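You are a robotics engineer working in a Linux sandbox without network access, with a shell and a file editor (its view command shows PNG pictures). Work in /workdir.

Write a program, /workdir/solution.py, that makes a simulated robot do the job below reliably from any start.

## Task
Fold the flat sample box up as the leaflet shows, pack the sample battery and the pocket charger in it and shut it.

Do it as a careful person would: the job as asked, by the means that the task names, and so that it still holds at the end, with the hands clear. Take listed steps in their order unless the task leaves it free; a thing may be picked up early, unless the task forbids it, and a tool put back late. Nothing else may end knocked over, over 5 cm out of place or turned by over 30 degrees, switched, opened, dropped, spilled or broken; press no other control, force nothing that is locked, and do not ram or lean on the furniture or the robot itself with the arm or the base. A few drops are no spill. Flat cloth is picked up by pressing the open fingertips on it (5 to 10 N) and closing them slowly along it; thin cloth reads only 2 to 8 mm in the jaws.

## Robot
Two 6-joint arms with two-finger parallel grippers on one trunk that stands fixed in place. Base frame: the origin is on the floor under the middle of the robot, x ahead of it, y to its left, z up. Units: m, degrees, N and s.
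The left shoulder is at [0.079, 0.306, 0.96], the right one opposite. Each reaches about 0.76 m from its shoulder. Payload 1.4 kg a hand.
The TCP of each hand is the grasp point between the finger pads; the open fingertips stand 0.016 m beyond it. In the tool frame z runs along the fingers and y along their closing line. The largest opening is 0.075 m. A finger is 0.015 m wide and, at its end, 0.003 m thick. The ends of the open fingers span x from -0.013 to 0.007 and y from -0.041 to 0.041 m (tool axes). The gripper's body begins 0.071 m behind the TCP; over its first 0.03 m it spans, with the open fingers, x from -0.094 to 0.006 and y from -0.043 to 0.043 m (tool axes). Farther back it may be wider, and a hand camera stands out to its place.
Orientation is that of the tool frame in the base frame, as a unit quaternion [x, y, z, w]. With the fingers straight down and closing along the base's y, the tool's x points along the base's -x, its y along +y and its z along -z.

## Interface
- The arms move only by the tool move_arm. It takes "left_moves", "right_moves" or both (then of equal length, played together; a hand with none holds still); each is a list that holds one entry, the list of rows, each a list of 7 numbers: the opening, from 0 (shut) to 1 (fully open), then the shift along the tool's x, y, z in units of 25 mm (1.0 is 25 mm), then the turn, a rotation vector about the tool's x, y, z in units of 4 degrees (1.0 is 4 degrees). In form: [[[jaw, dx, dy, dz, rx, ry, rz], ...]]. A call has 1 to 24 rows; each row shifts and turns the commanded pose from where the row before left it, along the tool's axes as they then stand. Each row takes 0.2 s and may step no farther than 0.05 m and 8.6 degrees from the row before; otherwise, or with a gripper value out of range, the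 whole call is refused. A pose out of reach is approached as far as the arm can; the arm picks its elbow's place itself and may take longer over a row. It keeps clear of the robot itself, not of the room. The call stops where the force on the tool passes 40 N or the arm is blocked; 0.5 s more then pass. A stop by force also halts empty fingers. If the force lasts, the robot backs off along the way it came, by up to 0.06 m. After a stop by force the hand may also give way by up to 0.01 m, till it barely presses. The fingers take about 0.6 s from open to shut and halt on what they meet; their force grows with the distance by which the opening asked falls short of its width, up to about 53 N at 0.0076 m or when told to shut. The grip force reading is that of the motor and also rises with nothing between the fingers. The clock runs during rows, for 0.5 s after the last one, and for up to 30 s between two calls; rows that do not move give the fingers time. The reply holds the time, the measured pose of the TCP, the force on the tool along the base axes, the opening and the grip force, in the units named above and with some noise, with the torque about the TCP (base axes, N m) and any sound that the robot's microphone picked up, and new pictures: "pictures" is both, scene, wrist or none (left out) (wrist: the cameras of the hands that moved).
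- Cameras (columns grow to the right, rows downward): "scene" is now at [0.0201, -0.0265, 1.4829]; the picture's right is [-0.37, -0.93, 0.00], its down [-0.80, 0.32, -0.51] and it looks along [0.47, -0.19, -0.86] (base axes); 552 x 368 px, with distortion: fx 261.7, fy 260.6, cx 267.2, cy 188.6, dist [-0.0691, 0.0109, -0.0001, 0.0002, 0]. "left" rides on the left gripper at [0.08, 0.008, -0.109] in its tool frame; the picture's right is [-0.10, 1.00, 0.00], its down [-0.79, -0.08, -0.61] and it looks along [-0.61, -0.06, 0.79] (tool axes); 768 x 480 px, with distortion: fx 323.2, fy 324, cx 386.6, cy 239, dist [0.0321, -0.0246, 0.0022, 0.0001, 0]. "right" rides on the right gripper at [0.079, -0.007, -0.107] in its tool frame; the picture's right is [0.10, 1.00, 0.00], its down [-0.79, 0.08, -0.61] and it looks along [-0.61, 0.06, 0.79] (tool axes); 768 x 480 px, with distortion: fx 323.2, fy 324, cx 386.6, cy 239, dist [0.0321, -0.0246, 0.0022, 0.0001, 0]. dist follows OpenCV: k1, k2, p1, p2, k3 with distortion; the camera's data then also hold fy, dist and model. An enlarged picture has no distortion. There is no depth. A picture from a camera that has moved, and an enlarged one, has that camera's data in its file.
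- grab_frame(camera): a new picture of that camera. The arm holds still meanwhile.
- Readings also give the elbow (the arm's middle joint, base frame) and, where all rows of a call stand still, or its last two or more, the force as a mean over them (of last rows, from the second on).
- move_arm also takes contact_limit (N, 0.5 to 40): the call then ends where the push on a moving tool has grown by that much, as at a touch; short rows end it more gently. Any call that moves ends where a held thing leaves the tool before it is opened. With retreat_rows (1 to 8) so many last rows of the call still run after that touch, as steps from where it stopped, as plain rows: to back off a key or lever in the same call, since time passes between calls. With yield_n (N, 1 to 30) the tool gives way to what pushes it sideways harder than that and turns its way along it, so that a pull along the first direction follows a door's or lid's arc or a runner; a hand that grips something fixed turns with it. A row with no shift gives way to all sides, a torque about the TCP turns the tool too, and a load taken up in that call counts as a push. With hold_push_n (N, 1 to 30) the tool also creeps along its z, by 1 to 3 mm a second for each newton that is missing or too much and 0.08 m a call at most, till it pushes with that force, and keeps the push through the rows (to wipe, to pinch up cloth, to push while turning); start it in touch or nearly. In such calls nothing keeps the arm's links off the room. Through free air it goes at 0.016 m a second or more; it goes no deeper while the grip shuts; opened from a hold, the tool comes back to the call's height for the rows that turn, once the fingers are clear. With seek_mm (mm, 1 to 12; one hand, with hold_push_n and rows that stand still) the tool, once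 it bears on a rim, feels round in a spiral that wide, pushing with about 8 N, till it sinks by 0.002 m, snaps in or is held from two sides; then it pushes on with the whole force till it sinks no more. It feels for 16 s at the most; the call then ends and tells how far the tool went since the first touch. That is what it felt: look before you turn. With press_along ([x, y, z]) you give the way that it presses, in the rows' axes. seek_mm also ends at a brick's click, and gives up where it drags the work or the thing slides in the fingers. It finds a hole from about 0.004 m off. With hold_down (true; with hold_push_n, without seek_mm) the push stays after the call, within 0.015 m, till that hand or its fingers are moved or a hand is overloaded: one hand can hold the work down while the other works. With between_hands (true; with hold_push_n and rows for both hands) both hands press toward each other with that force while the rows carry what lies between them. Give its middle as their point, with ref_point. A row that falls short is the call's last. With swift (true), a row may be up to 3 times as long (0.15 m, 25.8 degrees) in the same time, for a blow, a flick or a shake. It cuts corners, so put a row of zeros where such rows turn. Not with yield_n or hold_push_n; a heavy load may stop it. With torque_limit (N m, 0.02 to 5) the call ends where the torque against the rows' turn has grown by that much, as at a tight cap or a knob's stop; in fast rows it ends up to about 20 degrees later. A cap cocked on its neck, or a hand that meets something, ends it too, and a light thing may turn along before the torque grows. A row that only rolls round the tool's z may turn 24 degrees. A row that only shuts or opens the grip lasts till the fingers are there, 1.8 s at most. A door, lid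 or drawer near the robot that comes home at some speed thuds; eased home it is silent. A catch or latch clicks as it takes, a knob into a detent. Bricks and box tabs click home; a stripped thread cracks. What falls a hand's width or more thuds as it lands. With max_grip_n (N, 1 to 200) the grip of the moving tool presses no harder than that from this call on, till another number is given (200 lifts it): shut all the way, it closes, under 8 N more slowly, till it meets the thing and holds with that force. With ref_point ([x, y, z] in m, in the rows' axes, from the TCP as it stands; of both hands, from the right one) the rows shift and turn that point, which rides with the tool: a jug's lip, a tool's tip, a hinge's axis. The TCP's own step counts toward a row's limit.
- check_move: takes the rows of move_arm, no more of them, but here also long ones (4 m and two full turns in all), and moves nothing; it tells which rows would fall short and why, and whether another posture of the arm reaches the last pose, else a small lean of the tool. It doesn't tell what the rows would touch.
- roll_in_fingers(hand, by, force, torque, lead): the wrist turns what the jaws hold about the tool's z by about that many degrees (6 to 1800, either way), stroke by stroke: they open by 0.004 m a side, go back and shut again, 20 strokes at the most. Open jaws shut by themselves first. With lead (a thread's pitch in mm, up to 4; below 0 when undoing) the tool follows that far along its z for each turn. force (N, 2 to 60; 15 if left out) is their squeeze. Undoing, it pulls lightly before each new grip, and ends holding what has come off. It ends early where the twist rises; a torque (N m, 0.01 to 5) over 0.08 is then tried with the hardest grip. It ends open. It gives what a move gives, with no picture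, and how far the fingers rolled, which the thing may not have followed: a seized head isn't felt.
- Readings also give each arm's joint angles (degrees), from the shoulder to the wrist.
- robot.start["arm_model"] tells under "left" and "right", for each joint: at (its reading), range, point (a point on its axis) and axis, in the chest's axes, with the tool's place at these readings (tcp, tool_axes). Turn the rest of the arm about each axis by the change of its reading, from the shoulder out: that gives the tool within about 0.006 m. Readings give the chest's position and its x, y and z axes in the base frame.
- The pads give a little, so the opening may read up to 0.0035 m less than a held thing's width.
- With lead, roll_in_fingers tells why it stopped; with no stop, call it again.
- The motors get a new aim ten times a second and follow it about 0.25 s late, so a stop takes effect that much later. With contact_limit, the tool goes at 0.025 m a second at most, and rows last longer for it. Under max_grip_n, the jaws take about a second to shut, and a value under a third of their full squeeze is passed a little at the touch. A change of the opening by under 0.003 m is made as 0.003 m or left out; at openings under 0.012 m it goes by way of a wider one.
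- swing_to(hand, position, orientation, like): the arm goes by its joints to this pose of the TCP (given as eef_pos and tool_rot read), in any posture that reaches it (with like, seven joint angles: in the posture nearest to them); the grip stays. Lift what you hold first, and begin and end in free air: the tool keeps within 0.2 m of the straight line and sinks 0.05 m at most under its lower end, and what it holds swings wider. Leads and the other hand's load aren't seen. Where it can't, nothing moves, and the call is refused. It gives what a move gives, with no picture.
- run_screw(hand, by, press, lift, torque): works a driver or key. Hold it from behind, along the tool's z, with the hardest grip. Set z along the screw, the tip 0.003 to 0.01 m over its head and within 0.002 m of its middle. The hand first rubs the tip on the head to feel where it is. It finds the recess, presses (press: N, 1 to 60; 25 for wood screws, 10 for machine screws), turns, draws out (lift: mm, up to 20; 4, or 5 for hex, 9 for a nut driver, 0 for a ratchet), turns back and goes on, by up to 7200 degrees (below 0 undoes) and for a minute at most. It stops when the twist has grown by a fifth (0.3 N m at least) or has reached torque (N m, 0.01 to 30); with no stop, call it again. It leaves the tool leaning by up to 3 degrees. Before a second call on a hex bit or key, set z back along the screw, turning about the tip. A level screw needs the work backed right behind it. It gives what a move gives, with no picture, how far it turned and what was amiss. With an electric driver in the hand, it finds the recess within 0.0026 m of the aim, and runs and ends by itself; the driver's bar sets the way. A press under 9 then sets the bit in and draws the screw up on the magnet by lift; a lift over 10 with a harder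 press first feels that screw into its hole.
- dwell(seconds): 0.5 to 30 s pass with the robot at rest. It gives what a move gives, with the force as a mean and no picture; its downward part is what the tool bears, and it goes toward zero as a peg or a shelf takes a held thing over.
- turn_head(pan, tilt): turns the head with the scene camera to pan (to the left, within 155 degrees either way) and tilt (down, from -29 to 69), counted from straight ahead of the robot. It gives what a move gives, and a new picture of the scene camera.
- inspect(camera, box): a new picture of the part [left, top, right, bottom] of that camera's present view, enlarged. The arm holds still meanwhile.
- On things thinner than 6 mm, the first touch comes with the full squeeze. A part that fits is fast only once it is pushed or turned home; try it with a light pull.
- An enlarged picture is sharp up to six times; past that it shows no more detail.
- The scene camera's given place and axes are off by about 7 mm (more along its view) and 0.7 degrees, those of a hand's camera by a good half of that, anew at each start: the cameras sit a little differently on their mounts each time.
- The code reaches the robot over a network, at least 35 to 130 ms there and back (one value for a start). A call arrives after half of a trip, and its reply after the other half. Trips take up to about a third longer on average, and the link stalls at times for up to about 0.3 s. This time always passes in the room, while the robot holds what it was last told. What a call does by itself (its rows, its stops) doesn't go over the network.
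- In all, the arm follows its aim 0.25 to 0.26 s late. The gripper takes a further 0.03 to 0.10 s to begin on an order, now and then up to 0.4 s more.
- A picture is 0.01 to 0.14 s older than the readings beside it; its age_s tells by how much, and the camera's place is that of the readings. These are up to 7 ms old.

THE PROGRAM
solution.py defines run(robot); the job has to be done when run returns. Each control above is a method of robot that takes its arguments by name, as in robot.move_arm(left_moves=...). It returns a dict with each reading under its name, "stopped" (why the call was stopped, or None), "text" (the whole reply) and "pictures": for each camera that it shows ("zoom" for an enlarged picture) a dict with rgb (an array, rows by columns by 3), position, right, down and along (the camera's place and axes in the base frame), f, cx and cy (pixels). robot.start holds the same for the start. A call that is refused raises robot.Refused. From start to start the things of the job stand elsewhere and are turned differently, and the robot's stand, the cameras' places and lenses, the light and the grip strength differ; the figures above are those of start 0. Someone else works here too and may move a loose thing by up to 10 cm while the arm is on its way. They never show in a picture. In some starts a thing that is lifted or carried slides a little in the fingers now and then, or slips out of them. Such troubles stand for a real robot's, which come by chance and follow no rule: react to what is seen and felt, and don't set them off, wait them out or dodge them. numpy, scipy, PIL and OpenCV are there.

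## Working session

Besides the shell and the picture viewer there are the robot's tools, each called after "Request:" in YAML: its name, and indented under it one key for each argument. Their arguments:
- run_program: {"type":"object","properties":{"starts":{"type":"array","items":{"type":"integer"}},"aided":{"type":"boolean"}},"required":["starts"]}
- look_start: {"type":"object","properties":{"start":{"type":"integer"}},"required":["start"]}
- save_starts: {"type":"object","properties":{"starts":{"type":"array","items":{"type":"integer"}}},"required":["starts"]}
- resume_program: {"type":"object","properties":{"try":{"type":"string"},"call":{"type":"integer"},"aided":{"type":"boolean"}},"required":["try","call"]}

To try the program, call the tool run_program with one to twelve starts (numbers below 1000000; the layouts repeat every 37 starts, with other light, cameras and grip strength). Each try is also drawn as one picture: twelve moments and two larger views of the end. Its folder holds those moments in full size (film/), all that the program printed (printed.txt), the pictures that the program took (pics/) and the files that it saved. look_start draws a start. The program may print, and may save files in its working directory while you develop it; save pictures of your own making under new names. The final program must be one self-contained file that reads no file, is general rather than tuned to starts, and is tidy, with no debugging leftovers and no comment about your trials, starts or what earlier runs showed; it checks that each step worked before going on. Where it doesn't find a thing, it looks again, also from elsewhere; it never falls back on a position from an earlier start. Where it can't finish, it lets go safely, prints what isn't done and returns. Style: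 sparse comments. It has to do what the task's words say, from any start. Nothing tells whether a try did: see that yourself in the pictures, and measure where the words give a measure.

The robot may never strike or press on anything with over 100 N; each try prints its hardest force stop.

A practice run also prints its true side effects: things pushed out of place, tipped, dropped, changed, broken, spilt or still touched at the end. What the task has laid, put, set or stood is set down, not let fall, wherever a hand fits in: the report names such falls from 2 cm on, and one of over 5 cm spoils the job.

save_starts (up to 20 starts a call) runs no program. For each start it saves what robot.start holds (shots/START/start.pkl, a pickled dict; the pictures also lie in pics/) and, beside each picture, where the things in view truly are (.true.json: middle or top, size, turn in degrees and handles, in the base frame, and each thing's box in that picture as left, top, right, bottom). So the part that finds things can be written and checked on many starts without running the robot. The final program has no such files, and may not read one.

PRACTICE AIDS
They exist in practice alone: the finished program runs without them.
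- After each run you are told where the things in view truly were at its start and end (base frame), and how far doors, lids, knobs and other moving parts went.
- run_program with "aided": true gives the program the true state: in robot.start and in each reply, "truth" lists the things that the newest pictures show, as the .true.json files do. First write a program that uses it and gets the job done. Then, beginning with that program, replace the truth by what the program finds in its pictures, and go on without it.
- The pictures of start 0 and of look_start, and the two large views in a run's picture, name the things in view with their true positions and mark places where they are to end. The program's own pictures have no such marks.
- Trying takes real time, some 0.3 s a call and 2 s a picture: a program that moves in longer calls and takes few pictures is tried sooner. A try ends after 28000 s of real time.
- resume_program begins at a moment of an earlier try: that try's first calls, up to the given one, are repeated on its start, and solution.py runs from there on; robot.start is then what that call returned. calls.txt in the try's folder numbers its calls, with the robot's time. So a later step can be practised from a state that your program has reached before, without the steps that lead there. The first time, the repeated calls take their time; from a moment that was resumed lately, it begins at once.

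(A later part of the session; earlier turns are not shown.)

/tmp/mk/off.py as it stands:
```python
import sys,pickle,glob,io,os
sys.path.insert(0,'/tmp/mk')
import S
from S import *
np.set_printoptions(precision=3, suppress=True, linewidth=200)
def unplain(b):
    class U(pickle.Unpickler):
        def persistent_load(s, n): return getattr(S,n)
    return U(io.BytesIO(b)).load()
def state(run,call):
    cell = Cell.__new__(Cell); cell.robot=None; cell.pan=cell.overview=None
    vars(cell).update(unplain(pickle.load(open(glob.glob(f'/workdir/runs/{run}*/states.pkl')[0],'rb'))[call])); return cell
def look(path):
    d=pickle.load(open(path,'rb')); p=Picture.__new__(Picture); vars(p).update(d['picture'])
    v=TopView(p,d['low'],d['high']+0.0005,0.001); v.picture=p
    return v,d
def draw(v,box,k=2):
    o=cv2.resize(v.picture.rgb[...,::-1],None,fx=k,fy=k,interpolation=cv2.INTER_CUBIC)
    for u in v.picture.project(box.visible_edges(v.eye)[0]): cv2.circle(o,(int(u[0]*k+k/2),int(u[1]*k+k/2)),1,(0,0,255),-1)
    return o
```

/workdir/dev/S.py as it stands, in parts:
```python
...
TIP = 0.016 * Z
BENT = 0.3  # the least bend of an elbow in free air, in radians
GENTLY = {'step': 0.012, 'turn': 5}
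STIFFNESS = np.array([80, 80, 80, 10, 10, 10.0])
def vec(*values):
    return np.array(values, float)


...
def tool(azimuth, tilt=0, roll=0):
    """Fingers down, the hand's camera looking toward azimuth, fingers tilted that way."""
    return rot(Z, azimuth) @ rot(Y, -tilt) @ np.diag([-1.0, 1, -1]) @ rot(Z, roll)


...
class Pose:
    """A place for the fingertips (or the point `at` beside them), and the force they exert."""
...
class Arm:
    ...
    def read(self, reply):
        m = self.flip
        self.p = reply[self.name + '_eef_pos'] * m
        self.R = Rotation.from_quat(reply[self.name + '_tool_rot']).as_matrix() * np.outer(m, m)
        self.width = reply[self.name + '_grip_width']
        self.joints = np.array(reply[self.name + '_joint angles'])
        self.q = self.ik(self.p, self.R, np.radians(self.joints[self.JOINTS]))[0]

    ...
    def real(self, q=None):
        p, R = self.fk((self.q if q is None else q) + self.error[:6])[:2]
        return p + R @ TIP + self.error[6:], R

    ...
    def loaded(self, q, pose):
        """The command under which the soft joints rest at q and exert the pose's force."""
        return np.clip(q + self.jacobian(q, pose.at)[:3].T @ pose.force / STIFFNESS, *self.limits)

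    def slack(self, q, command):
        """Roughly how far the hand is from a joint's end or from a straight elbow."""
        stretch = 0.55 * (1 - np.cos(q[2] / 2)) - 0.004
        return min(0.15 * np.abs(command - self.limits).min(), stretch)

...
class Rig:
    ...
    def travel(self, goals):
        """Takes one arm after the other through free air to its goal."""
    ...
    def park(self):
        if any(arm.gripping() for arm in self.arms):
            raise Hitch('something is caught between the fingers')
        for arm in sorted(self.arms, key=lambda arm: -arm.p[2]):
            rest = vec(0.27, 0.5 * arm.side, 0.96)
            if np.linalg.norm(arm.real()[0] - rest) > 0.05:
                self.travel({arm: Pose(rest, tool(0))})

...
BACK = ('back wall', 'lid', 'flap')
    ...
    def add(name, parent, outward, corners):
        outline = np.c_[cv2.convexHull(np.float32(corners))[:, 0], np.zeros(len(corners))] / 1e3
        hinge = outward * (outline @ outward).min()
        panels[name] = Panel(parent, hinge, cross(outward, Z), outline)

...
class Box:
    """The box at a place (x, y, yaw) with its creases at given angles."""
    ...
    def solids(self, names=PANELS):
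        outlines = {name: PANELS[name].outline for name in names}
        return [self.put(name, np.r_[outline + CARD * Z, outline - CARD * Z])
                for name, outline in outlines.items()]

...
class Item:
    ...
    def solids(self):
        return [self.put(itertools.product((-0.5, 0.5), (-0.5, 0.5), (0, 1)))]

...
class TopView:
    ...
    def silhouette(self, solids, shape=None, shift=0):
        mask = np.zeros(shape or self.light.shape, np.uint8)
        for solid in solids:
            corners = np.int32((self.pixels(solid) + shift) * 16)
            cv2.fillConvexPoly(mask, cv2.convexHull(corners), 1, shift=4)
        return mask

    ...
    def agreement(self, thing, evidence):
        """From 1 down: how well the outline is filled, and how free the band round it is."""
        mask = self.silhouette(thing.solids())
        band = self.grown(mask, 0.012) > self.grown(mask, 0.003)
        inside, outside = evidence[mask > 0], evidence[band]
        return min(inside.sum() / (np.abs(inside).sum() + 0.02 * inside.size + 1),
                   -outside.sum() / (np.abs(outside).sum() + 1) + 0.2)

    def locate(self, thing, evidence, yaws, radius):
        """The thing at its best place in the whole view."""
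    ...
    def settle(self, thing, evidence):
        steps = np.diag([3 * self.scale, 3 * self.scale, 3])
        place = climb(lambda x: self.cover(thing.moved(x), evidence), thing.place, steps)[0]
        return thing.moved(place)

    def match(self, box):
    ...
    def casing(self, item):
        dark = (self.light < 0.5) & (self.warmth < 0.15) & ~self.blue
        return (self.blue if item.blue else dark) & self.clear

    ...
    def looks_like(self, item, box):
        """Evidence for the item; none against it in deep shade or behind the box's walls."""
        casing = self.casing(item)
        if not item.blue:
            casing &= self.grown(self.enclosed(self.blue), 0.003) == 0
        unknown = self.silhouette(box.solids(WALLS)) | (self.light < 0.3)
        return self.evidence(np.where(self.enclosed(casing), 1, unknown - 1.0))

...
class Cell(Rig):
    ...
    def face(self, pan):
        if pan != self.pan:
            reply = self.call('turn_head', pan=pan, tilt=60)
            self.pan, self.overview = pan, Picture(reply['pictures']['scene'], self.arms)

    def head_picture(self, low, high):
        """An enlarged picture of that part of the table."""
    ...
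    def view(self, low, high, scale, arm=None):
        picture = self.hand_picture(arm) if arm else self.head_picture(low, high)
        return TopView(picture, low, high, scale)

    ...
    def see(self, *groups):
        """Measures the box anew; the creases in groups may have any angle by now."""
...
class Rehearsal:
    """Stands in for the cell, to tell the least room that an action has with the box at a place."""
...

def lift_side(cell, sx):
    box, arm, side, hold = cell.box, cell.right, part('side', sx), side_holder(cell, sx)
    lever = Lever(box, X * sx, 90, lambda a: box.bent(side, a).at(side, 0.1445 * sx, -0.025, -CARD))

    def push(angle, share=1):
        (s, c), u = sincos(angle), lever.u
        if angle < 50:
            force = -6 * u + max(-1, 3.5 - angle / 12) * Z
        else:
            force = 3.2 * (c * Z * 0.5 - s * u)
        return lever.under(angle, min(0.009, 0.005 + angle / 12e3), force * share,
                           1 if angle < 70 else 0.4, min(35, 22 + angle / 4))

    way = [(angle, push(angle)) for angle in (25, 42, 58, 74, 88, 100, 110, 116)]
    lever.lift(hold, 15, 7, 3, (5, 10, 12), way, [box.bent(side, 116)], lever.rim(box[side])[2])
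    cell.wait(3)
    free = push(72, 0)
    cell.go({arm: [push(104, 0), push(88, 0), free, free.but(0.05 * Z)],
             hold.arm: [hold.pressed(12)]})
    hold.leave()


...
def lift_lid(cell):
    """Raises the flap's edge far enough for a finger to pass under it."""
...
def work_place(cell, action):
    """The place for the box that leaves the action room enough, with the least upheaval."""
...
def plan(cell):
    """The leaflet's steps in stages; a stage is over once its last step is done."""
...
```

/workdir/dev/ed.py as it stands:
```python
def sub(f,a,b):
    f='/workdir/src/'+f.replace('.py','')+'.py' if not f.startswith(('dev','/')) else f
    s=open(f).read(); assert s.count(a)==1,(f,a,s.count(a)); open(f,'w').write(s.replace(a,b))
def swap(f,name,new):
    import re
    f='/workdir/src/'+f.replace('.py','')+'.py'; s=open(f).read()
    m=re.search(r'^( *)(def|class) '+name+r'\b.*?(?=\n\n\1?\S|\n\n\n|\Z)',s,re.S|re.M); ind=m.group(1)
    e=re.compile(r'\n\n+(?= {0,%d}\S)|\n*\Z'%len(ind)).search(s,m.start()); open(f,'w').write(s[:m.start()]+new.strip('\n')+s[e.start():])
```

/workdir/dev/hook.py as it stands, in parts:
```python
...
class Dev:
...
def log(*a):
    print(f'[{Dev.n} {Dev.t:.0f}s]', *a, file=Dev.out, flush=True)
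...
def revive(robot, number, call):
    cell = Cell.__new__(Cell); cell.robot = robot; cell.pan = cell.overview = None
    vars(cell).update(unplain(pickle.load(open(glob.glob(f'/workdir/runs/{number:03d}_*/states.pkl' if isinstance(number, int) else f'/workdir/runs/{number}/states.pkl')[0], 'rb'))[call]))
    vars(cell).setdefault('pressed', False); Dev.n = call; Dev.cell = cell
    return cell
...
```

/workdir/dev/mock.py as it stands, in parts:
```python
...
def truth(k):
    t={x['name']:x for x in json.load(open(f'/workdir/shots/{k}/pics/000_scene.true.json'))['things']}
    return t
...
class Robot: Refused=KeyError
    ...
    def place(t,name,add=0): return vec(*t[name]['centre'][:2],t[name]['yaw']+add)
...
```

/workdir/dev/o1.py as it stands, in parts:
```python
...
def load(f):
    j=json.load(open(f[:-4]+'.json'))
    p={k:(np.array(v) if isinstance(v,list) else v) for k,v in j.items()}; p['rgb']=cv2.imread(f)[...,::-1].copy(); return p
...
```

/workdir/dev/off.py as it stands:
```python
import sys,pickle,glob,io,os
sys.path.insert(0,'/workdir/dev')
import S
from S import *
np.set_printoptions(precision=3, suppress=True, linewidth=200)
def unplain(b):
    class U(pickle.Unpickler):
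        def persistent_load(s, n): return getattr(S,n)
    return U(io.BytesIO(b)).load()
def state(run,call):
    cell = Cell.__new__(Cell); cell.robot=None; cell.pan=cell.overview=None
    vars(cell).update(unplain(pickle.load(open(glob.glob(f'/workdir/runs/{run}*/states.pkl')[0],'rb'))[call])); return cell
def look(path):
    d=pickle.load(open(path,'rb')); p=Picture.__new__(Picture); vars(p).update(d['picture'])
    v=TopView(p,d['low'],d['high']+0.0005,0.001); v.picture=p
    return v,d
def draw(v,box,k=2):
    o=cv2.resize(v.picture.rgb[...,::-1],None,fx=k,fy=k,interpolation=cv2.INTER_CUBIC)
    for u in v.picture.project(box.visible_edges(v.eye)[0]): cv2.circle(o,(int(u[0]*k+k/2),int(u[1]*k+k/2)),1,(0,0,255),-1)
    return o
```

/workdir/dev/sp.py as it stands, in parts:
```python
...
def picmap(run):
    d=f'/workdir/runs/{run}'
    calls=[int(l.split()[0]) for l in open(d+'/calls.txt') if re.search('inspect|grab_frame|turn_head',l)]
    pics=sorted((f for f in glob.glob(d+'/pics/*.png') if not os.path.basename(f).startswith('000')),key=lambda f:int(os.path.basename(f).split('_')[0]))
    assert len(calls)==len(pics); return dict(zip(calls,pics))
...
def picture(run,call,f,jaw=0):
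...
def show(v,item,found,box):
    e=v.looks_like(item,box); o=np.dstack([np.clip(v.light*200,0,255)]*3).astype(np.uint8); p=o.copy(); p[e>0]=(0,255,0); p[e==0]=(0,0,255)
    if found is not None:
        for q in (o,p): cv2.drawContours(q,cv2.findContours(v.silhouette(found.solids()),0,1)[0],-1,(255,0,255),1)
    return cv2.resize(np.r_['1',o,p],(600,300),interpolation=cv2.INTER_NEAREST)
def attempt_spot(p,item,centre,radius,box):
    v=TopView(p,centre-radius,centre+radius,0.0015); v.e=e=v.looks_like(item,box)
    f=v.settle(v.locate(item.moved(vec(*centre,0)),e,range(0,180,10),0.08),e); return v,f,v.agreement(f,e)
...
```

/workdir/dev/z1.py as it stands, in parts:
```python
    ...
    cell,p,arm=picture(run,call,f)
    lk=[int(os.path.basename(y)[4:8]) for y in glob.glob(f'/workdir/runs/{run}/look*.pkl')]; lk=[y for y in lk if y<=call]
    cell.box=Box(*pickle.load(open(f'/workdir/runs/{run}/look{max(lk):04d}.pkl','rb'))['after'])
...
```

```bash
cd /workdir/dev; cat > z5.py <<'EOF'
from sp import *
out=[]
for run,call in (('068_start4',389),('068_start41',522),('068_start41',549),('068_start48',503)):
    m=picmap(run); call=max(c for c in m if c<=call); cell,p,arm=picture(run,call,m[call]); item=cell.items[1]
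    v,f,a=attempt_spot(p,item,item.place[:2],.16,cell.box); s=v.silhouette(f.solids())>0
    print(run,call,item.place,f.place,round(a,2),v.casing(item)[s].sum()/((v.e[s]!=0).sum()+1),(v.e[s]>0).sum()*v.scale**2/item.size[:2].prod(),np.degrees(arm.q).round(),arm.real()[0],arm.error)
    out.append(np.concatenate([cv2.resize(p.rgb[...,::-1],(480,300)),show(v,item,f,cell.box)],1))
cv2.imwrite('/workdir/pics/s.png',np.concatenate(out))
EOF
python3 z5.py; grep -h learn ../runs/068_start{4,41,48}/log.txt | grep right
```

```text
068_start4 389 [ 0.585 -0.265 31.5  ] [ 0.638 -0.263 96.   ] 0.69 0.32101847229156266 1.283673128342246 [ 3. 63. 33. 65. 88. -2.] [ 0.591 -0.265  0.85 ] [-0.006  0.004  0.019  0.073  0.028  0.007  0.01   0.013  0.003]
068_start41 522 [ 0.594 -0.282 32.25 ] [  0.645  -0.284 133.   ] 0.64 0.35631605435329644 1.2362967914438503 [ 3. 62. 34. 65. 89.  1.] [ 0.599 -0.279  0.854] [ 0.005  0.003  0.019  0.071  0.027  0.001  0.017 -0.011  0.003]
068_start41 549 [ 0.594 -0.281 32.625] [ 0.622 -0.279 33.625] 0.96 0.3700414446417999 1.2558489304812834 [ 3. 62. 37. 65. 89.  1.] [ 0.586 -0.282  0.842] [ 0.005  0.003  0.019  0.071  0.027  0.001  0.017 -0.011  0.003]
068_start48 503 [  0.58   -0.487 173.75 ] [ 0.652 -0.518 91.125] 0.51 0.5446038677479725 0.9174465240641712 [-19.  70.  17.  74.  91.  -2.] [ 0.585 -0.492  0.859] [-0.007 -0.     0.013  0.071 -0.012  0.047  0.027 -0.012 -0.   ]
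[21 16s] learn right [-7.6 -7.3  4.2] [-4.1  3.7 -0.9] mount [ 3.1  4.1 -2.5] 1 
[24 19s] learn right [ 0.1 -0.9 -4.7] [-0.7 -0.1 -0.2] mount [ 3.1  4.1 -2.5] 1 
[71 105s] learn right [ 0.2  1.9 -3.1] [0.1 0.  0.4] mount [ 2.9  4.4 -2.4] 2 
[74 108s] learn right [-4.4 -0.5  1.1] [0.5 0.2 0.1] mount [ 3.1  4.1 -2.5] 3 
[77 112s] learn right [ 1.1 -1.7 -0.3] [-0.  -0.5 -0.3] mount [ 3.   4.4 -2.4] 4 
[21 17s] learn right [ -2.1 -27.    4.5] [-3.9  3.9  0.3] mount [ 3.5  4.1 -7.4] 1 
[24 20s] learn right [-3.2 -1.7 -4.2] [-0.2  0.2 -0.2] mount [ 3.7  5.2 -7. ] 2 
[84 138s] learn right [-0.3  2.2 -3. ] [0.2 0.1 0.2] mount [ 3.5  6.1 -7.4] 3 
[87 142s] learn right [-4.   0.8  0.7] [0.3 0.  0. ] mount [ 3.7  5.3 -7.2] 4 
[90 147s] learn right [ 1.2 -1.6 -0.2] [ 0.1 -0.4 -0.2] mount [ 3.6  5.1 -7. ] 5 
[23 22s] learn right [  5.8 -18.1   1.8] [-0.7  4.4 -3.4] mount [ 3.   1.  -9.4] 1 
[26 25s] learn right [-2.8 -1.7 -3.9] [-0.5  0.9  0.1] mount [ 2.6  0.8 -9.1] 2 
[85 135s] learn right [ 0.6 -0.8 -1.4] [-0.1  0.2  0.2] mount [ 2.2  1.  -8.7] 3 
[88 138s] learn right [-1.2 -0.4  0.4] [ 0.4 -0.1  0.3] mount [ 2.3  0.9 -8.9] 4 
[91 142s] learn right [-1.1 -0.5  0.7] [-0.2 -0.2  0.2] mount [ 2.3  0.9 -8.9] 4 
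```

View /workdir/pics/s.png

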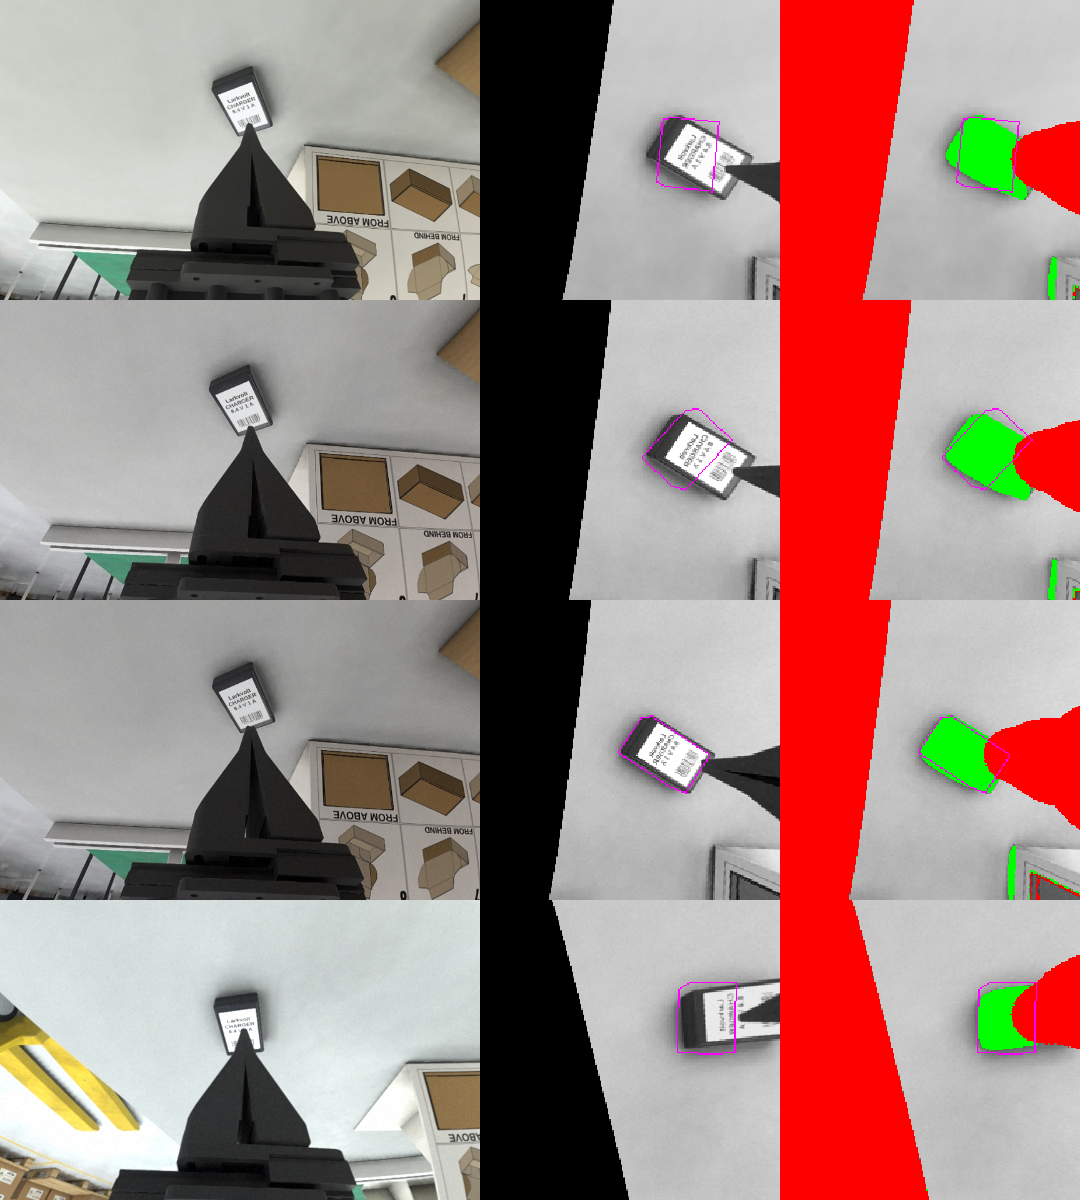

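```bash
cd /workdir; cat > /tmp/h.py <<'EOF'
def run(robot):
    cell = revive(robot,'068_start48',500); arm=cell.right; item=cell.items[1]; cell.face(-25)
    print(item.place, Dev.truth.get('pocket charger'))
    for x,y,z,tilt in ((.58,-.487,.86,12),(.58,-.487,.86,12),(.58,-.487,.86,30),(.58,-.487,.83,30),(.54,-.47,.86,30),(.5,-.46,.86,12),(.54,-.47,.86,12),(.56,-.48,.86,12),(.58,-.487,.82,12)):
        try: cell.travel({arm:Pose(vec(x,y,z),tool(-20,tilt),0)})
        except Hitch as h: print('HITCH',str(h)[:80])
        for k in range(2):
            r=cell.call('dwell',seconds=.5) if k else cell.call('grab_frame',camera=arm.name)
            v=cell.view(item.place[:2]-.16,item.place[:2]+.16,.0015,arm); e=v.looks_like(item,cell.box); f=v.settle(v.locate(item,e,range(0,180,10),.08),e)
            print((x,y,z,tilt),arm.joints,'aim',np.degrees(arm.aim).round(),arm.real()[0],r.get(arm.name+'_contact_force'),f.place,round(v.agreement(f,e),2))
        cell.head_picture(vec(.3,-.6),vec(.75,-.3))
EOF
./build "$(cat /tmp/h.py)"
```

```text
(no output)
```

Request:
resume_program:
  try: "068_start48"
  call: 500
  aided: true

```text
start 48: the program ran to its end; ended at 1253 s after 55 calls; force stops 2, the hardest at 40 N; side effects: none; picture: runs/069_start48/film.png
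truly, at the start (base frame, m): flat sample box middle [0.477, -0.061, 0.741], turned -6.0 degrees; sample battery middle [0.59, 0.262, 0.748], turned 86.0 degrees; flat sample box inside top [0.477, -0.059, 0.743], turned -6.0 degrees; pocket charger middle [0.574, -0.478, 0.749], turned 84.0 degrees; flat sample box inner wall middle [0.461, -0.22, 0.741], turned to -0.0 degrees (shut 90.0, open 0.0); flat sample box left front ear middle [0.352, -0.142, 0.741], turned to -0.0 degrees (shut 90.0, open 0.0); flat sample box wall top middle [0.464, -0.189, 0.741], turned to -0.0 degrees (shut 90.0, open 0.0); flat sample box front wall middle [0.467, -0.156, 0.741], turned to -0.0 degrees (shut 90.0, open 0.0); flat sample box left side middle [0.361, -0.05, 0.741], turned to -0.0 degrees (shut 90.0, open 0.0); flat sample box right front ear middle [0.582, -0.165, 0.741], turned to -0.0 degrees (shut 90.0, open 0.0); flat sample box right side middle [0.592, -0.073, 0.741], turned to -0.0 degrees (shut 90.0, open 0.0); flat sample box left back ear middle [0.371, 0.043, 0.741], turned to 0.0 degrees (shut 90.0, open 0.0); flat sample box back wall middle [0.486, 0.034, 0.741], turned to -0.0 degrees (shut 90.0, open 0.0); flat sample box left lid wing middle [0.393, 0.138, 0.741], turned to 0.0 degrees (shut 90.0, open 0.0); flat sample box lid flap middle [0.504, 0.21, 0.741], turned to -0.0 degrees (shut 90.0, open 0.0); flat sample box right back ear middle [0.601, 0.02, 0.741], turned to 0.0 degrees (shut 90.0, open 0.0)
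truly, at the end (base frame, m): flat sample box middle [0.436, -0.04, 0.741], turned -80.0 degrees; sample battery middle [0.435, -0.004, 0.751], turned 101.0 degrees; flat sample box inside top [0.438, -0.04, 0.743], turned -80.0 degrees; pocket charger middle [0.574, -0.478, 0.749], turned 84.0 degrees; flat sample box right side middle [0.451, -0.125, 0.771], turned to 90.2 degrees (shut 90.0, open 0.0); flat sample box right lid wing middle [0.605, -0.094, 0.82], turned to 89.6 degrees (shut 90.0, open 0.0); flat sample box right back ear middle [0.509, -0.085, 0.77], turned to 89.0 degrees (shut 90.0, open 0.0); flat sample box right front ear middle [0.384, -0.107, 0.77], turned to 89.6 degrees (shut 90.0, open 0.0)
truly, parts that move: flat sample box inner wall turns from 90 (shut) to 0 (open) degrees: -0 at the start, -0 to 99.3 on the way, 99.2 at the end; flat sample box left front ear turns from 90 (shut) to 0 (open) degrees: -0 at the start, -3.1 to 151.1 on the way, 89.6 at the end; flat sample box wall top turns from 90 (shut) to 0 (open) degrees: -0 at the start, -0 to 96.6 on the way, 80 at the end; flat sample box front wall turns from 90 (shut) to 0 (open) degrees: -0 at the start, -0 to 90.8 on the way, 89.6 at the end; flat sample box left side turns from 90 (shut) to 0 (open) degrees: -0 at the start, -0 to 136.1 on the way, 90 at the end; flat sample box right front ear turns from 90 (shut) to 0 (open) degrees: -0 at the start, -2.3 to 151.3 on the way, 89.6 at the end; flat sample box right side turns from 90 (shut) to 0 (open) degrees: -0 at the start, -0 to 135.6 on the way, 90.2 at the end; flat sample box left back ear turns from 90 (shut) to 0 (open) degrees: 0 at the start, -3.1 to 150.5 on the way, 89.4 at the end
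.   29.   70.4  90.7  -2.5] aim [-20.  72.  29.  70.  91.  -3.] [ 0.552 -0.481  0.789] [-1.4, -0.1, -5.0] [ 0.597 -0.491 -0.875] 0.47
(0.58, -0.487, 0.86, 30) [-19.4  37.6   0.   76.4  27.4  90.8  -2.4] aim [-19.  40.  77.  29.  91.  -2.] [ 0.59  -0.493  0.883] None [ 0.585 -0.374 80.   ] 0.0
(0.58, -0.487, 0.86, 30) [-19.2  37.6   0.   76.   27.2  90.9  -2.4] aim [-19.  40.  77.  29.  91.  -2.] [ 0.593 -0.493  0.887] [7.7, -2.6, 2.2] [ 0.581 -0.479 98.5  ] 0.7
(0.58, -0.487, 0.83, 30) [-19.1  39.1   0.   80.1  22.   91.   -2.3] aim [-19.  42.  81.  23.  91.  -2.] [ 0.591 -0.491  0.857] None [  0.577  -0.488 172.25 ] 0.91
(0.58, -0.487, 0.83, 30) [-19.1  39.1   0.   80.1  22.1  90.9  -2.4] aim [-19.  42.  81.  23.  91.  -2.] [ 0.591 -0.491  0.857] [0.2, -0.1, 1.2] [  0.577  -0.488 172.25 ] 0.91
(0.54, -0.47, 0.86, 30) [-18.8  28.4   0.   92.1  21.9  91.   -2.2] aim [-19.  30.  92.  23.  91.  -2.] [ 0.548 -0.473  0.878] None [  0.577  -0.488 171.875] 0.92
(0.54, -0.47, 0.86, 30) [-18.9  28.4   0.   92.2  21.8  91.   -2.3] aim [-19.  30.  92.  23.  91.  -2.] [ 0.547 -0.473  0.877] [2.6, -1.7, 0.7] [  0.577  -0.488 173.75 ] 0.91
(0.5, -0.46, 0.86, 12) [-19.   35.    0.   76.9  47.6  90.9  -2.4] aim [-19.  38.  76.  49.  91.  -2.] [ 0.509 -0.461  0.879] None [  0.578  -0.49  173.75 ] 0.88
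(0.5, -0.46, 0.86, 12) [-19.2  35.    0.   76.9  47.6  90.8  -2.3] aim [-19.  38.  76.  49.  91.  -2.] [ 0.509 -0.462  0.879] [-1.2, 1.3, -1.2] [  0.578  -0.491 171.125] 0.87
(0.54, -0.47, 0.86, 12) [-19.   45.7   0.   58.4  55.1  90.9  -2.2] aim [-19.  49.  58.  57.  91.  -2.] [ 0.548 -0.475  0.881] None [  0.577  -0.488 173.   ] 0.88
(0.54, -0.47, 0.86, 12) [-19.   45.7   0.   58.2  55.4  90.9  -2.2] aim [-19.  49.  58.  57.  91.  -2.] [ 0.548 -0.475  0.882] [-4.4, 1.8, -0.9] [  0.577  -0.489 173.   ] 0.88
(0.56, -0.48, 0.86, 12) [-19.2  53.8   0.   44.4  61.8  90.8  -2.3] aim [-19.  57.  43.  63.  91.  -2.] [ 0.567 -0.483  0.878] None [  0.579  -0.491 173.375] 0.91
(0.56, -0.48, 0.86, 12) [-19.2  53.7   0.   44.5  61.8  90.9  -2.3] aim [-19.  57.  43.  63.  91.  -2.] [ 0.566 -0.483  0.878] [-10.7, 3.7, -4.4] [  0.58   -0.491 173.375] 0.9
(0.58, -0.487, 0.82, 12) [-19.1  62.9   0.   36.   59.8  90.9  -2.2] aim [-19.  66.  34.  63.  91.  -2.] [ 0.594 -0.492  0.841] None [  0.601  -0.498 174.875] 0.97
(0.58, -0.487, 0.82, 12) [-19.1  63.2   0.   34.4  61.5  90.9  -2.3] aim [-19.  66.  34.  63.  91.  -2.] [ 0.592 -0.491  0.844] [-5.5, 2.1, -0.2] [  0.586  -0.493 172.25 ] 0.92
```

```bash
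cd /workdir; head -12 runs/069_start48/printed.txt | cut -c1-220; cat dev/pc; grep -n "inspect" runs/069_start48/calls.txt | tail -9
```

```text
[  0.58   -0.487 173.75 ] {'name': 'pocket charger', 'centre': [0.574, -0.478, 0.749], 'size': [0.044, 0.068, 0.018], 'yaw': 84.0, 'tilt': 0, 'foot_top_z': [0.74, 0.758]}
(0.58, -0.487, 0.86, 12) [-19.5  69.8   0.   20.2  71.9  90.8  -2.4] aim [-19.  72.  14.  78.  91.  -2.] [ 0.585 -0.492  0.848] None [ 0.642 -0.511 81.   ] 0.54
(0.58, -0.487, 0.86, 12) [-19.5  70.8   0.   24.7  71.8  90.8  -2.5] aim [-19.  72.  14.  78.  91.  -2.] [ 0.567 -0.486  0.82 ] [-13.6, 4.9, -1.7] [ 0.619 -0.507 84.375] -0.03
HITCH stopped in row 1 (right hand): the force on the tool passed its limit at 40 N (t
(0.58, -0.487, 0.86, 12) [-19.6  71.7   0.   29.   69.7  90.7  -2.5] aim [-20.  72.  29.  70.  91.  -3.] [ 0.557 -0.483  0.794] None [ 0.604 -0.494 -2.25 ] 0.74
(0.58, -0.487, 0.86, 12) [-19.6  72.4   0.   29.   70.4  90.7  -2.5] aim [-20.  72.  29.  70.  91.  -3.] [ 0.552 -0.481  0.789] [-1.4, -0.1, -5.0] [ 0.597 -0.491 -0.875] 0.47
(0.58, -0.487, 0.86, 30) [-19.4  37.6   0.   76.4  27.4  90.8  -2.4] aim [-19.  40.  77.  29.  91.  -2.] [ 0.59  -0.493  0.883] None [ 0.585 -0.374 80.   ] 0.0
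(0.58, -0.487, 0.86, 30) [-19.2  37.6   0.   76.   27.2  90.9  -2.4] aim [-19.  40.  77.  29.  91.  -2.] [ 0.593 -0.493  0.887] [7.7, -2.6, 2.2] [ 0.581 -0.479 98.5  ] 0.7
(0.58, -0.487, 0.83, 30) [-19.1  39.1   0.   80.1  22.   91.   -2.3] aim [-19.  42.  81.  23.  91.  -2.] [ 0.591 -0.491  0.857] None [  0.577  -0.488 172.25 ] 0.91
(0.58, -0.487, 0.83, 30) [-19.1  39.1   0.   80.1  22.1  90.9  -2.4] aim [-19.  42.  81.  23.  91.  -2.] [ 0.591 -0.491  0.857] [0.2, -0.1, 1.2] [  0.577  -0.488 172.25 ] 0.91
(0.54, -0.47, 0.86, 30) [-18.8  28.4   0.   92.1  21.9  91.   -2.2] aim [-19.  30.  92.  23.  91.  -2.] [ 0.548 -0.473  0.878] None [  0.577  -0.488 171.875] 0.92
(0.54, -0.47, 0.86, 30) [-18.9  28.4   0.   92.2  21.8  91.   -2.3] aim [-19.  30.  92.  23.  91.  -2.] [ 0.547 -0.473  0.877] [2.6, -1.7, 0.7] [  0.577  -0.488 173.75 ] 0.91
#!/usr/bin/env python3
"""dev/pc RUN call...: sheet of the pictures taken at these calls"""
import sys,glob,os,re
sys.path.insert(0,'/workdir/dev')
from sheet import sheet
d=glob.glob(f'/workdir/runs/{sys.argv[1]}')[0]
calls=[int(l.split()[0]) for l in open(d+'/calls.txt') if re.search('inspect|grab_frame|turn_head',l)]
pics=sorted((f for f in glob.glob(d+'/pics/*.png') if not os.path.basename(f).startswith('000')),key=lambda f:int(os.path.basename(f).split('_')[0]))
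assert len(calls)==len(pics),(len(calls),len(pics))
m=dict(zip(calls,pics)); fs=[m[int(c)] for c in sys.argv[2:] if int(c) in m]; print([os.path.basename(f) for f in fs])
if not os.environ.get('N'): sheet(fs,min(3,len(fs)),w=int(os.environ.get('W',420)))
507:507 1230.6 s inspect
513:513 1232.9 s inspect
519:519 1237.2 s inspect
525:525 1239.4 s inspect
531:531 1242.0 s inspect
537:537 1245.0 s inspect
543:543 1247.7 s inspect
549:549 1250.3 s inspect
555:555 1252.7 s inspect
```

```bash
cd /workdir/dev; cat > z6.py <<'EOF'
from off import *
import re,collections
res=collections.defaultdict(list)
old=Rehearsal.take
def take(s,arm,pose):
    old(s,arm,pose); q=s.joints[arm]; E[arm is s.left]=min(E[arm is s.left],np.degrees(min(q[2],arm.loaded(q,pose)[2])))
Rehearsal.take=take
for d in sorted(glob.glob('/workdir/runs/06[678]_*')):
    run=os.path.basename(d); ST=pickle.load(open(d+'/states.pkl','rb')); log=open(d+'/log.txt').read().splitlines()
    heads=[(int(m[1]),m[2]) for l in log if (m:=re.match(r'\[(\d+) \d+s\] ===== (.*)',l))]
    moves=[int(m[1]) for l in log if (m:=re.match(r'\[(\d+) \d+s\] move_box',l))]
    looks=sorted(int(os.path.basename(x)[4:8]) for x in glob.glob(d+'/look*.pkl'))
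    for (c,name),(c2,n2) in zip(heads,heads[1:]+[(9999,'')]):
        if 'calib' in name or 'pack' in name: continue
        cell=state(run,c); mv=[m for m in moves if c<=m<c2]
        if mv: cell.box=Box(*pickle.load(open(d+'/look%04d.pkl'%min(l for l in looks if l>mv[-1]),'rb'))['after'])
        st=next(s for s in sum(plan(cell),[]) if s.name==name and (not s.done() or 'side' not in name))
        E=[180,180]; r=Rehearsal(cell,cell.box.place,st.trial); f=getattr(st.action,'func',st.action).__name__
        again=n2==name and not (f=='lift_side' and state(run,c2).box[name[4:]]>42)
        res[f,name].append((E[1],E[0],again,run[1:].replace('_start','/'),cell.box.place,r.least))
for k,v in res.items():
    L,R=np.array([x[:2] for x in v]).T; print(k,len(v),'L',np.percentile(L,(0,10,50)).round(),'R',np.percentile(R,(0,10,50)).round(),'fails',[(x[3],round(x[0]),round(x[1])) for x in v if x[2]])
pickle.dump(dict(res),open('/tmp/z6.pkl','wb'))
EOF
python3 z6.py
```

```text
Traceback (most recent call last):
  File "/workdir/dev/z6.py", line 15, in <module>
    cell=state(run,c); mv=[m for m in moves if c<=m<c2]
  File "/workdir/dev/off.py", line 12, in state
    vars(cell).update(unplain(pickle.load(open(glob.glob(f'/workdir/runs/{run}*/states.pkl')[0],'rb'))[call])); return cell
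                              ~~~~~~~~~~~~~~~~~~~~~~~~~~~~~~~~~~~~~~~~~~~~~~~~~~~~~~~~~~~~~~~~~~~~~~~~^^^^^^
KeyError: 91
```

```bash
cd /workdir/dev; sed -i "s#glob.glob(f'/workdir/runs/{run}\*/states.pkl')\[0\]#sorted(glob.glob(f'/workdir/runs/{run}*/states.pkl'),key=len)[0]#" off.py; python3 z6.py
```

```text
('lift_side', 'the far side') 36 L [ 96. 100. 110.] R [20. 22. 33.] fails [('66/16', 108, 38), ('67/4', 106, 31), ('68/48', 100, 23), ('68/48', 100, 22), ('68/48', 100, 21), ('68/48', 100, 22), ('68/48', 100, 20)]
('set_side', 'the far side') 23 L [105. 107. 111.] R [34. 38. 46.] fails []
('lift_side', 'the near side') 29 L [38. 47. 75.] R [107. 110. 116.] fails []
('set_side', 'the near side') 34 L [39. 50. 77.] R [106. 108. 119.] fails [('68/38', 95, 112), ('68/38', 95, 110), ('68/38', 95, 110), ('68/38', 95, 110), ('68/38', 95, 110)]
('fold_ear', 'the far front ear') 33 L [106. 113. 122.] R [29. 30. 40.] fails [('67/14', 125, 35), ('67/14', 125, 29), ('67/14', 125, 30), ('67/14', 125, 30), ('67/14', 125, 30)]
('fold_ear', 'the near front ear') 28 L [80. 84. 91.] R [91. 92. 99.] fails []
('lift_front', 'the front wall') 28 L [87. 90. 97.] R [81. 85. 92.] fails []
('roll_front', 'the inner wall') 28 L [49. 62. 85.] R [ 89.  91. 100.] fails []
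('fold_ear', 'the far back ear') 28 L [27. 30. 36.] R [104. 109. 123.] fails []
('fold_ear', 'the near back ear') 28 L [59. 87. 92.] R [37. 72. 82.] fails []
('lift_lid', 'lifting the lid') 33 L [21. 40. 95.] R [126. 128. 133.] fails [('67/13', 21, 139), ('68/41', 42, 142), ('68/41', 40, 141), ('68/41', 37, 141), ('68/41', 32, 140)]
('fold_back', 'the back wall') 28 L [40. 47. 54.] R [125. 127. 132.] fails []
('fold_wing', 'the far wing') 28 L [31. 34. 40.] R [110. 116. 125.] fails []
('fold_wing', 'the near wing') 28 L [62. 68. 80.] R [107. 111. 121.] fails []
('fold_flap', 'the flap') 28 L [55. 59. 69.] R [108. 112. 120.] fails []
('tuck_flap', 'tucking the flap in') 26 L [ 62.  81. 100.] R [62. 70. 80.] fails []
('press_lid', 'shutting the lid') 26 L [180. 180. 180.] R [80. 84. 93.] fails []
```

```bash
cd /workdir/dev; cat > w14.py <<'EOF'
from ed import *
sub('a_arm',"BENT = 0.3  # the least bend of an elbow in free air, in radians\n","BENT = 0.55  # radians; with a straighter elbow the arm does not come to rest\n")
sub('a_arm','''        stretch = 0.55 * (1 - np.cos(q[2] / 2)) - 0.004
        return min(0.15 * np.abs(command - self.limits).min(), stretch)''','''        stretch = 0.07 * (min(q[2], command[2]) - BENT)
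        return min(0.15 * np.abs(command - self.limits).min(), stretch)''')
EOF
python3 w14.py; cd ..; ./build; cd dev; cat > z7.py <<'EOF'
from off import *
import re,collections,sys
old=Rehearsal.take
def take(s,arm,pose):
    n=len(s.rooms); old(s,arm,pose); q=s.joints[arm]; E[arm is s.left]=min(E[arm is s.left],np.degrees(min(q[2],arm.loaded(q,pose)[2])))
    for k,v in zip(('slack','trunk','leaflet','edge'),s.rooms[n:]): K[k+'LR'[arm is s.right]]=min(K.get(k+'LR'[arm is s.right],1),v)
Rehearsal.take=take
names=sys.argv[2].split(',')
for run in sys.argv[1].split(','):
    d='/workdir/runs/'+run; log=open(d+'/log.txt').read().splitlines(); seen=set()
    for c,name in [(int(m[1]),m[2]) for l in log if (m:=re.match(r'\[(\d+) \d+s\] ===== (.*)',l))]:
        if not any(n in name for n in names): continue
        cell=state(run,c); st=next(s for s in sum(plan(cell),[]) if s.name==name and (not s.done() or 'side' not in name)); f=getattr(st.action,'func',st.action).__name__
        if (f,name) in seen: continue
        seen.add((f,name)); E=[180,180]; K={}; place=work_place(cell,st.trial); E=[180,180]; K={}; r=Rehearsal(cell,place,st.trial)
        K['box-leaflet'],K['box-edge']=r.rooms[:2]
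        print(f'{run[1:]:12} edge {cell.table.edge:.3f} {f:10} {name:18} {place} least {r.least*1e3:3.0f} elbows L{E[1]:.0f} R{E[0]:.0f}',{k:round(v*1e3) for k,v in K.items() if v<r.least+.004},flush=True)
EOF
for r in ../runs/06[678]*; do python3 - <<EOF
from off import *
import os
ST=pickle.load(open('$r/states.pkl','rb')); c=state(os.path.basename('$r'),min(ST)); print(os.path.basename('$r'),round(c.table.edge,3),round(c.table.wall[:,0].min(),2),end='; ')
EOF
done
```

```text
066_start1 0.308 0.73; 066_start10 0.214 0.59; 066_start16 0.254 0.65; 066_start17 0.316 0.68; 066_start19 0.268 0.68; 067_start12 0.274 0.66; 067_start13 0.212 0.64; 067_start14 0.302 0.67; 067_start15 0.212 0.55; 067_start3 0.22 0.59; 067_start37 0.316 0.69; 067_start39 0.208 0.6; 067_start4 0.252 0.62; 067_start42 0.228 0.62; 067_start6 0.248 0.67; 067_start7 0.228 0.67; 067_start8 0.212 0.63; 068_start38 0.316 0.74; 068_start4 0.256 0.61; 068_start41 0.26 0.62; 068_start46 0.26 0.7; 068_start48 0.368 0.68; 068_start51 0.32 0.69; 068_start53 0.248 0.64; 068_start54 0.312 0.67; 068_start55 0.204 0.5; 068_start56 0.26 0.67; 068_start76 0.212 0.6; 068_start79 0.212 0.6; 
```

```bash
cd /workdir/dev; N="far side,far front,far back,far wing,the lid,near back,back wall"; (timeout 570 python3 z7.py 068_start48,068_start55,068_start41,068_start76 "$N" > /tmp/a0 & timeout 570 python3 z7.py 068_start51,067_start14,067_start13,068_start46 "$N" > /tmp/a1; wait); cat /tmp/a0 /tmp/a1 | grep -v press_lid | sort -s -k4,4 -k5,7 | sed 's/np.float64//g'
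```

```text
68_start48   edge 0.368 fold_back  the back wall      [ 0.44  -0.048  0.   ] least  15 elbows L49 R130 {'edgeR': 15}
68_start55   edge 0.204 fold_back  the back wall      [ 0.37 -0.09  0.  ] least  14 elbows L53 R149 {'box-leaflet': 14}
68_start41   edge 0.260 fold_back  the back wall      [ 0.4   -0.048  0.   ] least  18 elbows L51 R137 {'slackL': 18}
68_start76   edge 0.212 fold_back  the back wall      [ 0.4   -0.048  0.   ] least  33 elbows L59 R132 {'slackL': 33}
68_start51   edge 0.320 fold_back  the back wall      [ 0.4   -0.048  0.   ] least  23 elbows L60 R137 {'edgeR': 23}
67_start14   edge 0.302 fold_back  the back wall      [ 0.4   -0.048  0.   ] least  40 elbows L64 R132 {'slackL': 40, 'edgeR': 41}
67_start13   edge 0.212 fold_back  the back wall      [ 0.4   -0.048  0.   ] least  27 elbows L54 R133 {'slackL': 27}
68_start46   edge 0.260 fold_back  the back wall      [ 0.4   -0.048  0.   ] least  38 elbows L63 R134 {'slackL': 38}
68_start48   edge 0.368 fold_ear   the far back ear   [ 0.435 -0.033 20.   ] least  14 elbows L43 R113 {'slackL': 14, 'box-edge': 17}
68_start55   edge 0.204 fold_ear   the far back ear   [ 0.398 -0.001 18.125] least  15 elbows L70 R125 {'slackL': 15, 'box-leaflet': 16}
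68_start41   edge 0.260 fold_ear   the far back ear   [ 0.4   -0.026 20.   ] least  16 elbows L45 R120 {'slackL': 16}
68_start76   edge 0.212 fold_ear   the far back ear   [ 0.401 -0.039 14.438] least  16 elbows L45 R120 {'slackL': 16}
68_start51   edge 0.320 fold_ear   the far back ear   [ 0.403 -0.033 19.812] least  14 elbows L60 R119 {'slackL': 14}
67_start14   edge 0.302 fold_ear   the far back ear   [ 0.4   -0.048 17.5  ] least  16 elbows L56 R117 {}
67_start13   edge 0.212 fold_ear   the far back ear   [ 0.37  -0.026  0.   ] least  14 elbows L43 R137 {'slackL': 14}
68_start46   edge 0.260 fold_ear   the far back ear   [ 0.401 -0.047  9.625] least  16 elbows L46 R126 {'slackL': 17}
68_start48   edge 0.368 fold_ear   the far front ear  [  0.445  -0.048 -15.   ] least  14 elbows L106 R58 {}
68_start55   edge 0.204 fold_ear   the far front ear  [ 0.405 -0.113 15.   ] least  14 elbows L117 R65 {}
68_start41   edge 0.260 fold_ear   the far front ear  [  0.4    -0.048 -10.   ] least  15 elbows L113 R69 {}
68_start76   edge 0.212 fold_ear   the far front ear  [ 0.405 -0.048  0.   ] least  14 elbows L123 R43 {'slackR': 14}
68_start51   edge 0.320 fold_ear   the far front ear  [ 0.4   -0.048  2.5  ] least  14 elbows L128 R57 {}
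67_start14   edge 0.302 fold_ear   the far front ear  [ 0.4   -0.048  0.   ] least  14 elbows L127 R45 {'slackR': 17}
67_start13   edge 0.212 fold_ear   the far front ear  [  0.4    -0.048 -20.   ] least  17 elbows L106 R71 {}
68_start46   edge 0.260 fold_ear   the far front ear  [ 0.41  -0.048  0.   ] least  14 elbows L125 R45 {'slackR': 16}
68_start48   edge 0.368 fold_ear   the near back ear  [ 0.525 -0.048 -7.5  ] least  14 elbows L61 R49 {}
68_start55   edge 0.204 fold_ear   the near back ear  [ 0.37  -0.048  0.   ] least  -9 elbows L102 R105 {'slackL': -8, 'box-leaflet': -9}
68_start41   edge 0.260 fold_ear   the near back ear  [  0.4    -0.048 -17.5  ] least  15 elbows L90 R109 {}
68_start76   edge 0.212 fold_ear   the near back ear  [ 0.4   -0.048  0.   ] least  17 elbows L95 R82 {'slackL': 20}
68_start51   edge 0.320 fold_ear   the near back ear  [ 0.4   -0.048  0.   ] least  14 elbows L96 R88 {'slackL': 14}
67_start14   edge 0.302 fold_ear   the near back ear  [ 0.4   -0.048  0.   ] least  21 elbows L99 R82 {}
67_start13   edge 0.212 fold_ear   the near back ear  [  0.4    -0.048 -25.   ] least  14 elbows L90 R111 {}
68_start46   edge 0.260 fold_ear   the near back ear  [ 0.415 -0.048  0.   ] least  15 elbows L95 R79 {'slackL': 15}
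68_start48   edge 0.368 fold_wing  the far wing       [ 0.43  -0.026 20.   ] least  12 elbows L42 R114 {'slackL': 13, 'box-edge': 12}
68_start55   edge 0.204 fold_wing  the far wing       [ 0.39  -0.048 20.   ] least  17 elbows L67 R128 {'leafletL': 17}
68_start41   edge 0.260 fold_wing  the far wing       [ 0.39  -0.048 20.   ] least  15 elbows L44 R123 {'slackL': 15}
68_start76   edge 0.212 fold_wing  the far wing       [ 0.4   -0.048 12.5  ] least  19 elbows L47 R122 {'slackL': 19}
68_start51   edge 0.320 fold_wing  the far wing       [ 0.4   -0.048 12.5  ] least  20 elbows L48 R127 {'slackL': 20}
67_start14   edge 0.302 fold_wing  the far wing       [ 0.395 -0.048 10.   ] least  16 elbows L46 R126 {'slackL': 16}
67_start13   edge 0.212 fold_wing  the far wing       [ 0.4   -0.048 12.5  ] least  14 elbows L43 R123 {'slackL': 14}
68_start46   edge 0.260 fold_wing  the far wing       [ 0.4   -0.048 10.   ] least  18 elbows L46 R126 {'slackL': 18}
68_start48   edge 0.368 lift_lid   lifting the lid    [ 0.44  -0.048  0.   ] least  15 elbows L88 R130 {'edgeR': 15}
68_start55   edge 0.204 lift_lid   lifting the lid    [ 0.37  -0.143  0.   ] least  14 elbows L103 R148 {'box-leaflet': 14}
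68_start41   edge 0.260 lift_lid   lifting the lid    [ 0.4   -0.048  0.   ] least  59 elbows L91 R137 {'trunkR': 59}
68_start76   edge 0.212 lift_lid   lifting the lid    [ 0.4   -0.048  0.   ] least  69 elbows L97 R132 {'trunkR': 70, 'trunkL': 69}
68_start51   edge 0.320 lift_lid   lifting the lid    [ 0.4   -0.048  0.   ] least  23 elbows L104 R137 {'edgeR': 23}
67_start14   edge 0.302 lift_lid   lifting the lid    [ 0.4   -0.048  0.   ] least  41 elbows L101 R132 {'edgeR': 41}
67_start13   edge 0.212 lift_lid   lifting the lid    [ 0.4   -0.048  0.   ] least  66 elbows L92 R133 {'trunkR': 66}
68_start46   edge 0.260 lift_lid   lifting the lid    [ 0.4   -0.048  0.   ] least  65 elbows L102 R134 {'trunkR': 66, 'trunkL': 65}
68_start48   edge 0.368 lift_side  the far side       [  0.44   -0.048 -35.   ] least  15 elbows L113 R47 {'edgeL': 15}
68_start55   edge 0.204 lift_side  the far side       [ 0.39  -0.112  9.375] least  15 elbows L91 R65 {'box-leaflet': 16}
68_start41   edge 0.260 lift_side  the far side       [ 0.375 -0.048  0.   ] least  17 elbows L114 R45 {'slackR': 17}
68_start76   edge 0.212 lift_side  the far side       [ 0.37  -0.076  0.   ] least  16 elbows L111 R45 {'trunkL': 17, 'slackR': 16}
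68_start51   edge 0.320 lift_side  the far side       [  0.4    -0.053 -15.   ] least  15 elbows L117 R45 {'trunkL': 18, 'slackR': 17, 'edgeL': 15}
67_start14   edge 0.302 lift_side  the far side       [  0.39   -0.063 -20.   ] least  15 elbows L121 R44 {'slackR': 15}
67_start13   edge 0.212 lift_side  the far side       [  0.37   -0.048 -10.   ] least  17 elbows L120 R45 {'trunkL': 17, 'slackR': 17}
68_start46   edge 0.260 lift_side  the far side       [ 0.38  -0.085  0.   ] least  14 elbows L109 R47 {}
68_start48   edge 0.368 set_side   the far side       [  0.45   -0.048 -17.5  ] least  18 elbows L112 R49 {'slackR': 21, 'edgeL': 18}
68_start41   edge 0.260 set_side   the far side       [ 0.39  -0.048  0.   ] least  14 elbows L112 R43 {'slackR': 14}
68_start76   edge 0.212 set_side   the far side       [ 0.376 -0.058 -2.812] least  15 elbows L116 R44 {'slackR': 15}
68_start51   edge 0.320 set_side   the far side       [ 0.4   -0.048 -5.   ] least  14 elbows L115 R45 {'slackR': 16, 'edgeL': 14}
67_start14   edge 0.302 set_side   the far side       [  0.4    -0.048 -10.   ] least  14 elbows L120 R43 {'slackR': 14}
67_start13   edge 0.212 set_side   the far side       [ 0.37  -0.048  0.   ] least  16 elbows L116 R45 {'slackR': 16}
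68_start46   edge 0.260 set_side   the far side       [ 0.4   -0.048 -9.25 ] least  19 elbows L119 R47 {'slackR': 19}
```

```bash
cd /workdir; grep -n "^\[3[0-9][0-9] \|^\[40[0-9] " runs/068_start41/log.txt | cut -c1-150; cat > /tmp/h.py <<'EOF'
def run(robot):
    cell = revive(robot,'068_start41',315); cell.face(0); Dev.trace=('lift',); Dev.shots=1; Dev.cams=('left',)
    lift_lid(cell); cell.park(); cell.see(BACK[:2])
EOF
./build "$(cat /tmp/h.py)"
```

```text
55:[301 708s] see box 0.409 -0.033 -18 err(-5,-14,0.1) S+~90 S-~90 FE+~90 FE-~90 fr=90 top=83 in~98 BE+~93 1s
56:[315 752s] see box 0.411 -0.033 -18 err(-4,-14,0.1) S+~90 S-~90 FE+~90 FE-~90 fr~90 top=83 in~98 BE+~93 BE-~90 1s
57:[315 752s] ===== lifting the lid
58:[330 797s] see box 0.413 -0.034 -18 err(-4,-14,0.1) S+~90 S-~90 FE+~90 FE-~90 fr=90 top=83 in~98 BE+~93 BE-~90 1s
59:[330 797s] ===== lifting the lid
60:[345 842s] see box 0.416 -0.035 -18 err(-4,-14,0.1) S+~90 S-~90 FE+~90 FE-~90 fr=90 top=83 in~98 BE+~93 BE-~90 1s
61:[345 842s] ===== lifting the lid
62:[360 888s] see box 0.420 -0.036 -18 err(-4,-15,0.1) S+~90 S-~90 FE+~90 FE-~90 fr=90 top=83 in~98 BE+~93 BE-~90 2s
63:[360 888s] ===== lifting the lid
64:[375 933s] see box 0.423 -0.037 -18 err(-4,-15,0.1) S+~90 S-~90 FE+~90 FE-~90 fr=90 top=83 in~98 BE+~93 BE-~90 1s
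65:[375 933s] ===== lifting the lid
66:[377 933s] move_box [ 0.4   -0.048  0.   ]
67:[386 958s] see box 0.407 -0.035 0 err(-5,-14,-0.8) S+~90 S-~90 FE+~90 FE-=90 fr=90 top=83 in~98 BE+~93 BE-~90 1s
68:[401 1001s] see box 0.410 -0.037 -1 err(-4,-14,-0.7) S+~90 S-~90 FE+~90 FE-=90 fr=90 top=83 in~98 BE+~93 BE-~90 lid=17 1s
69:[401 1001s] ===== the back wall
```

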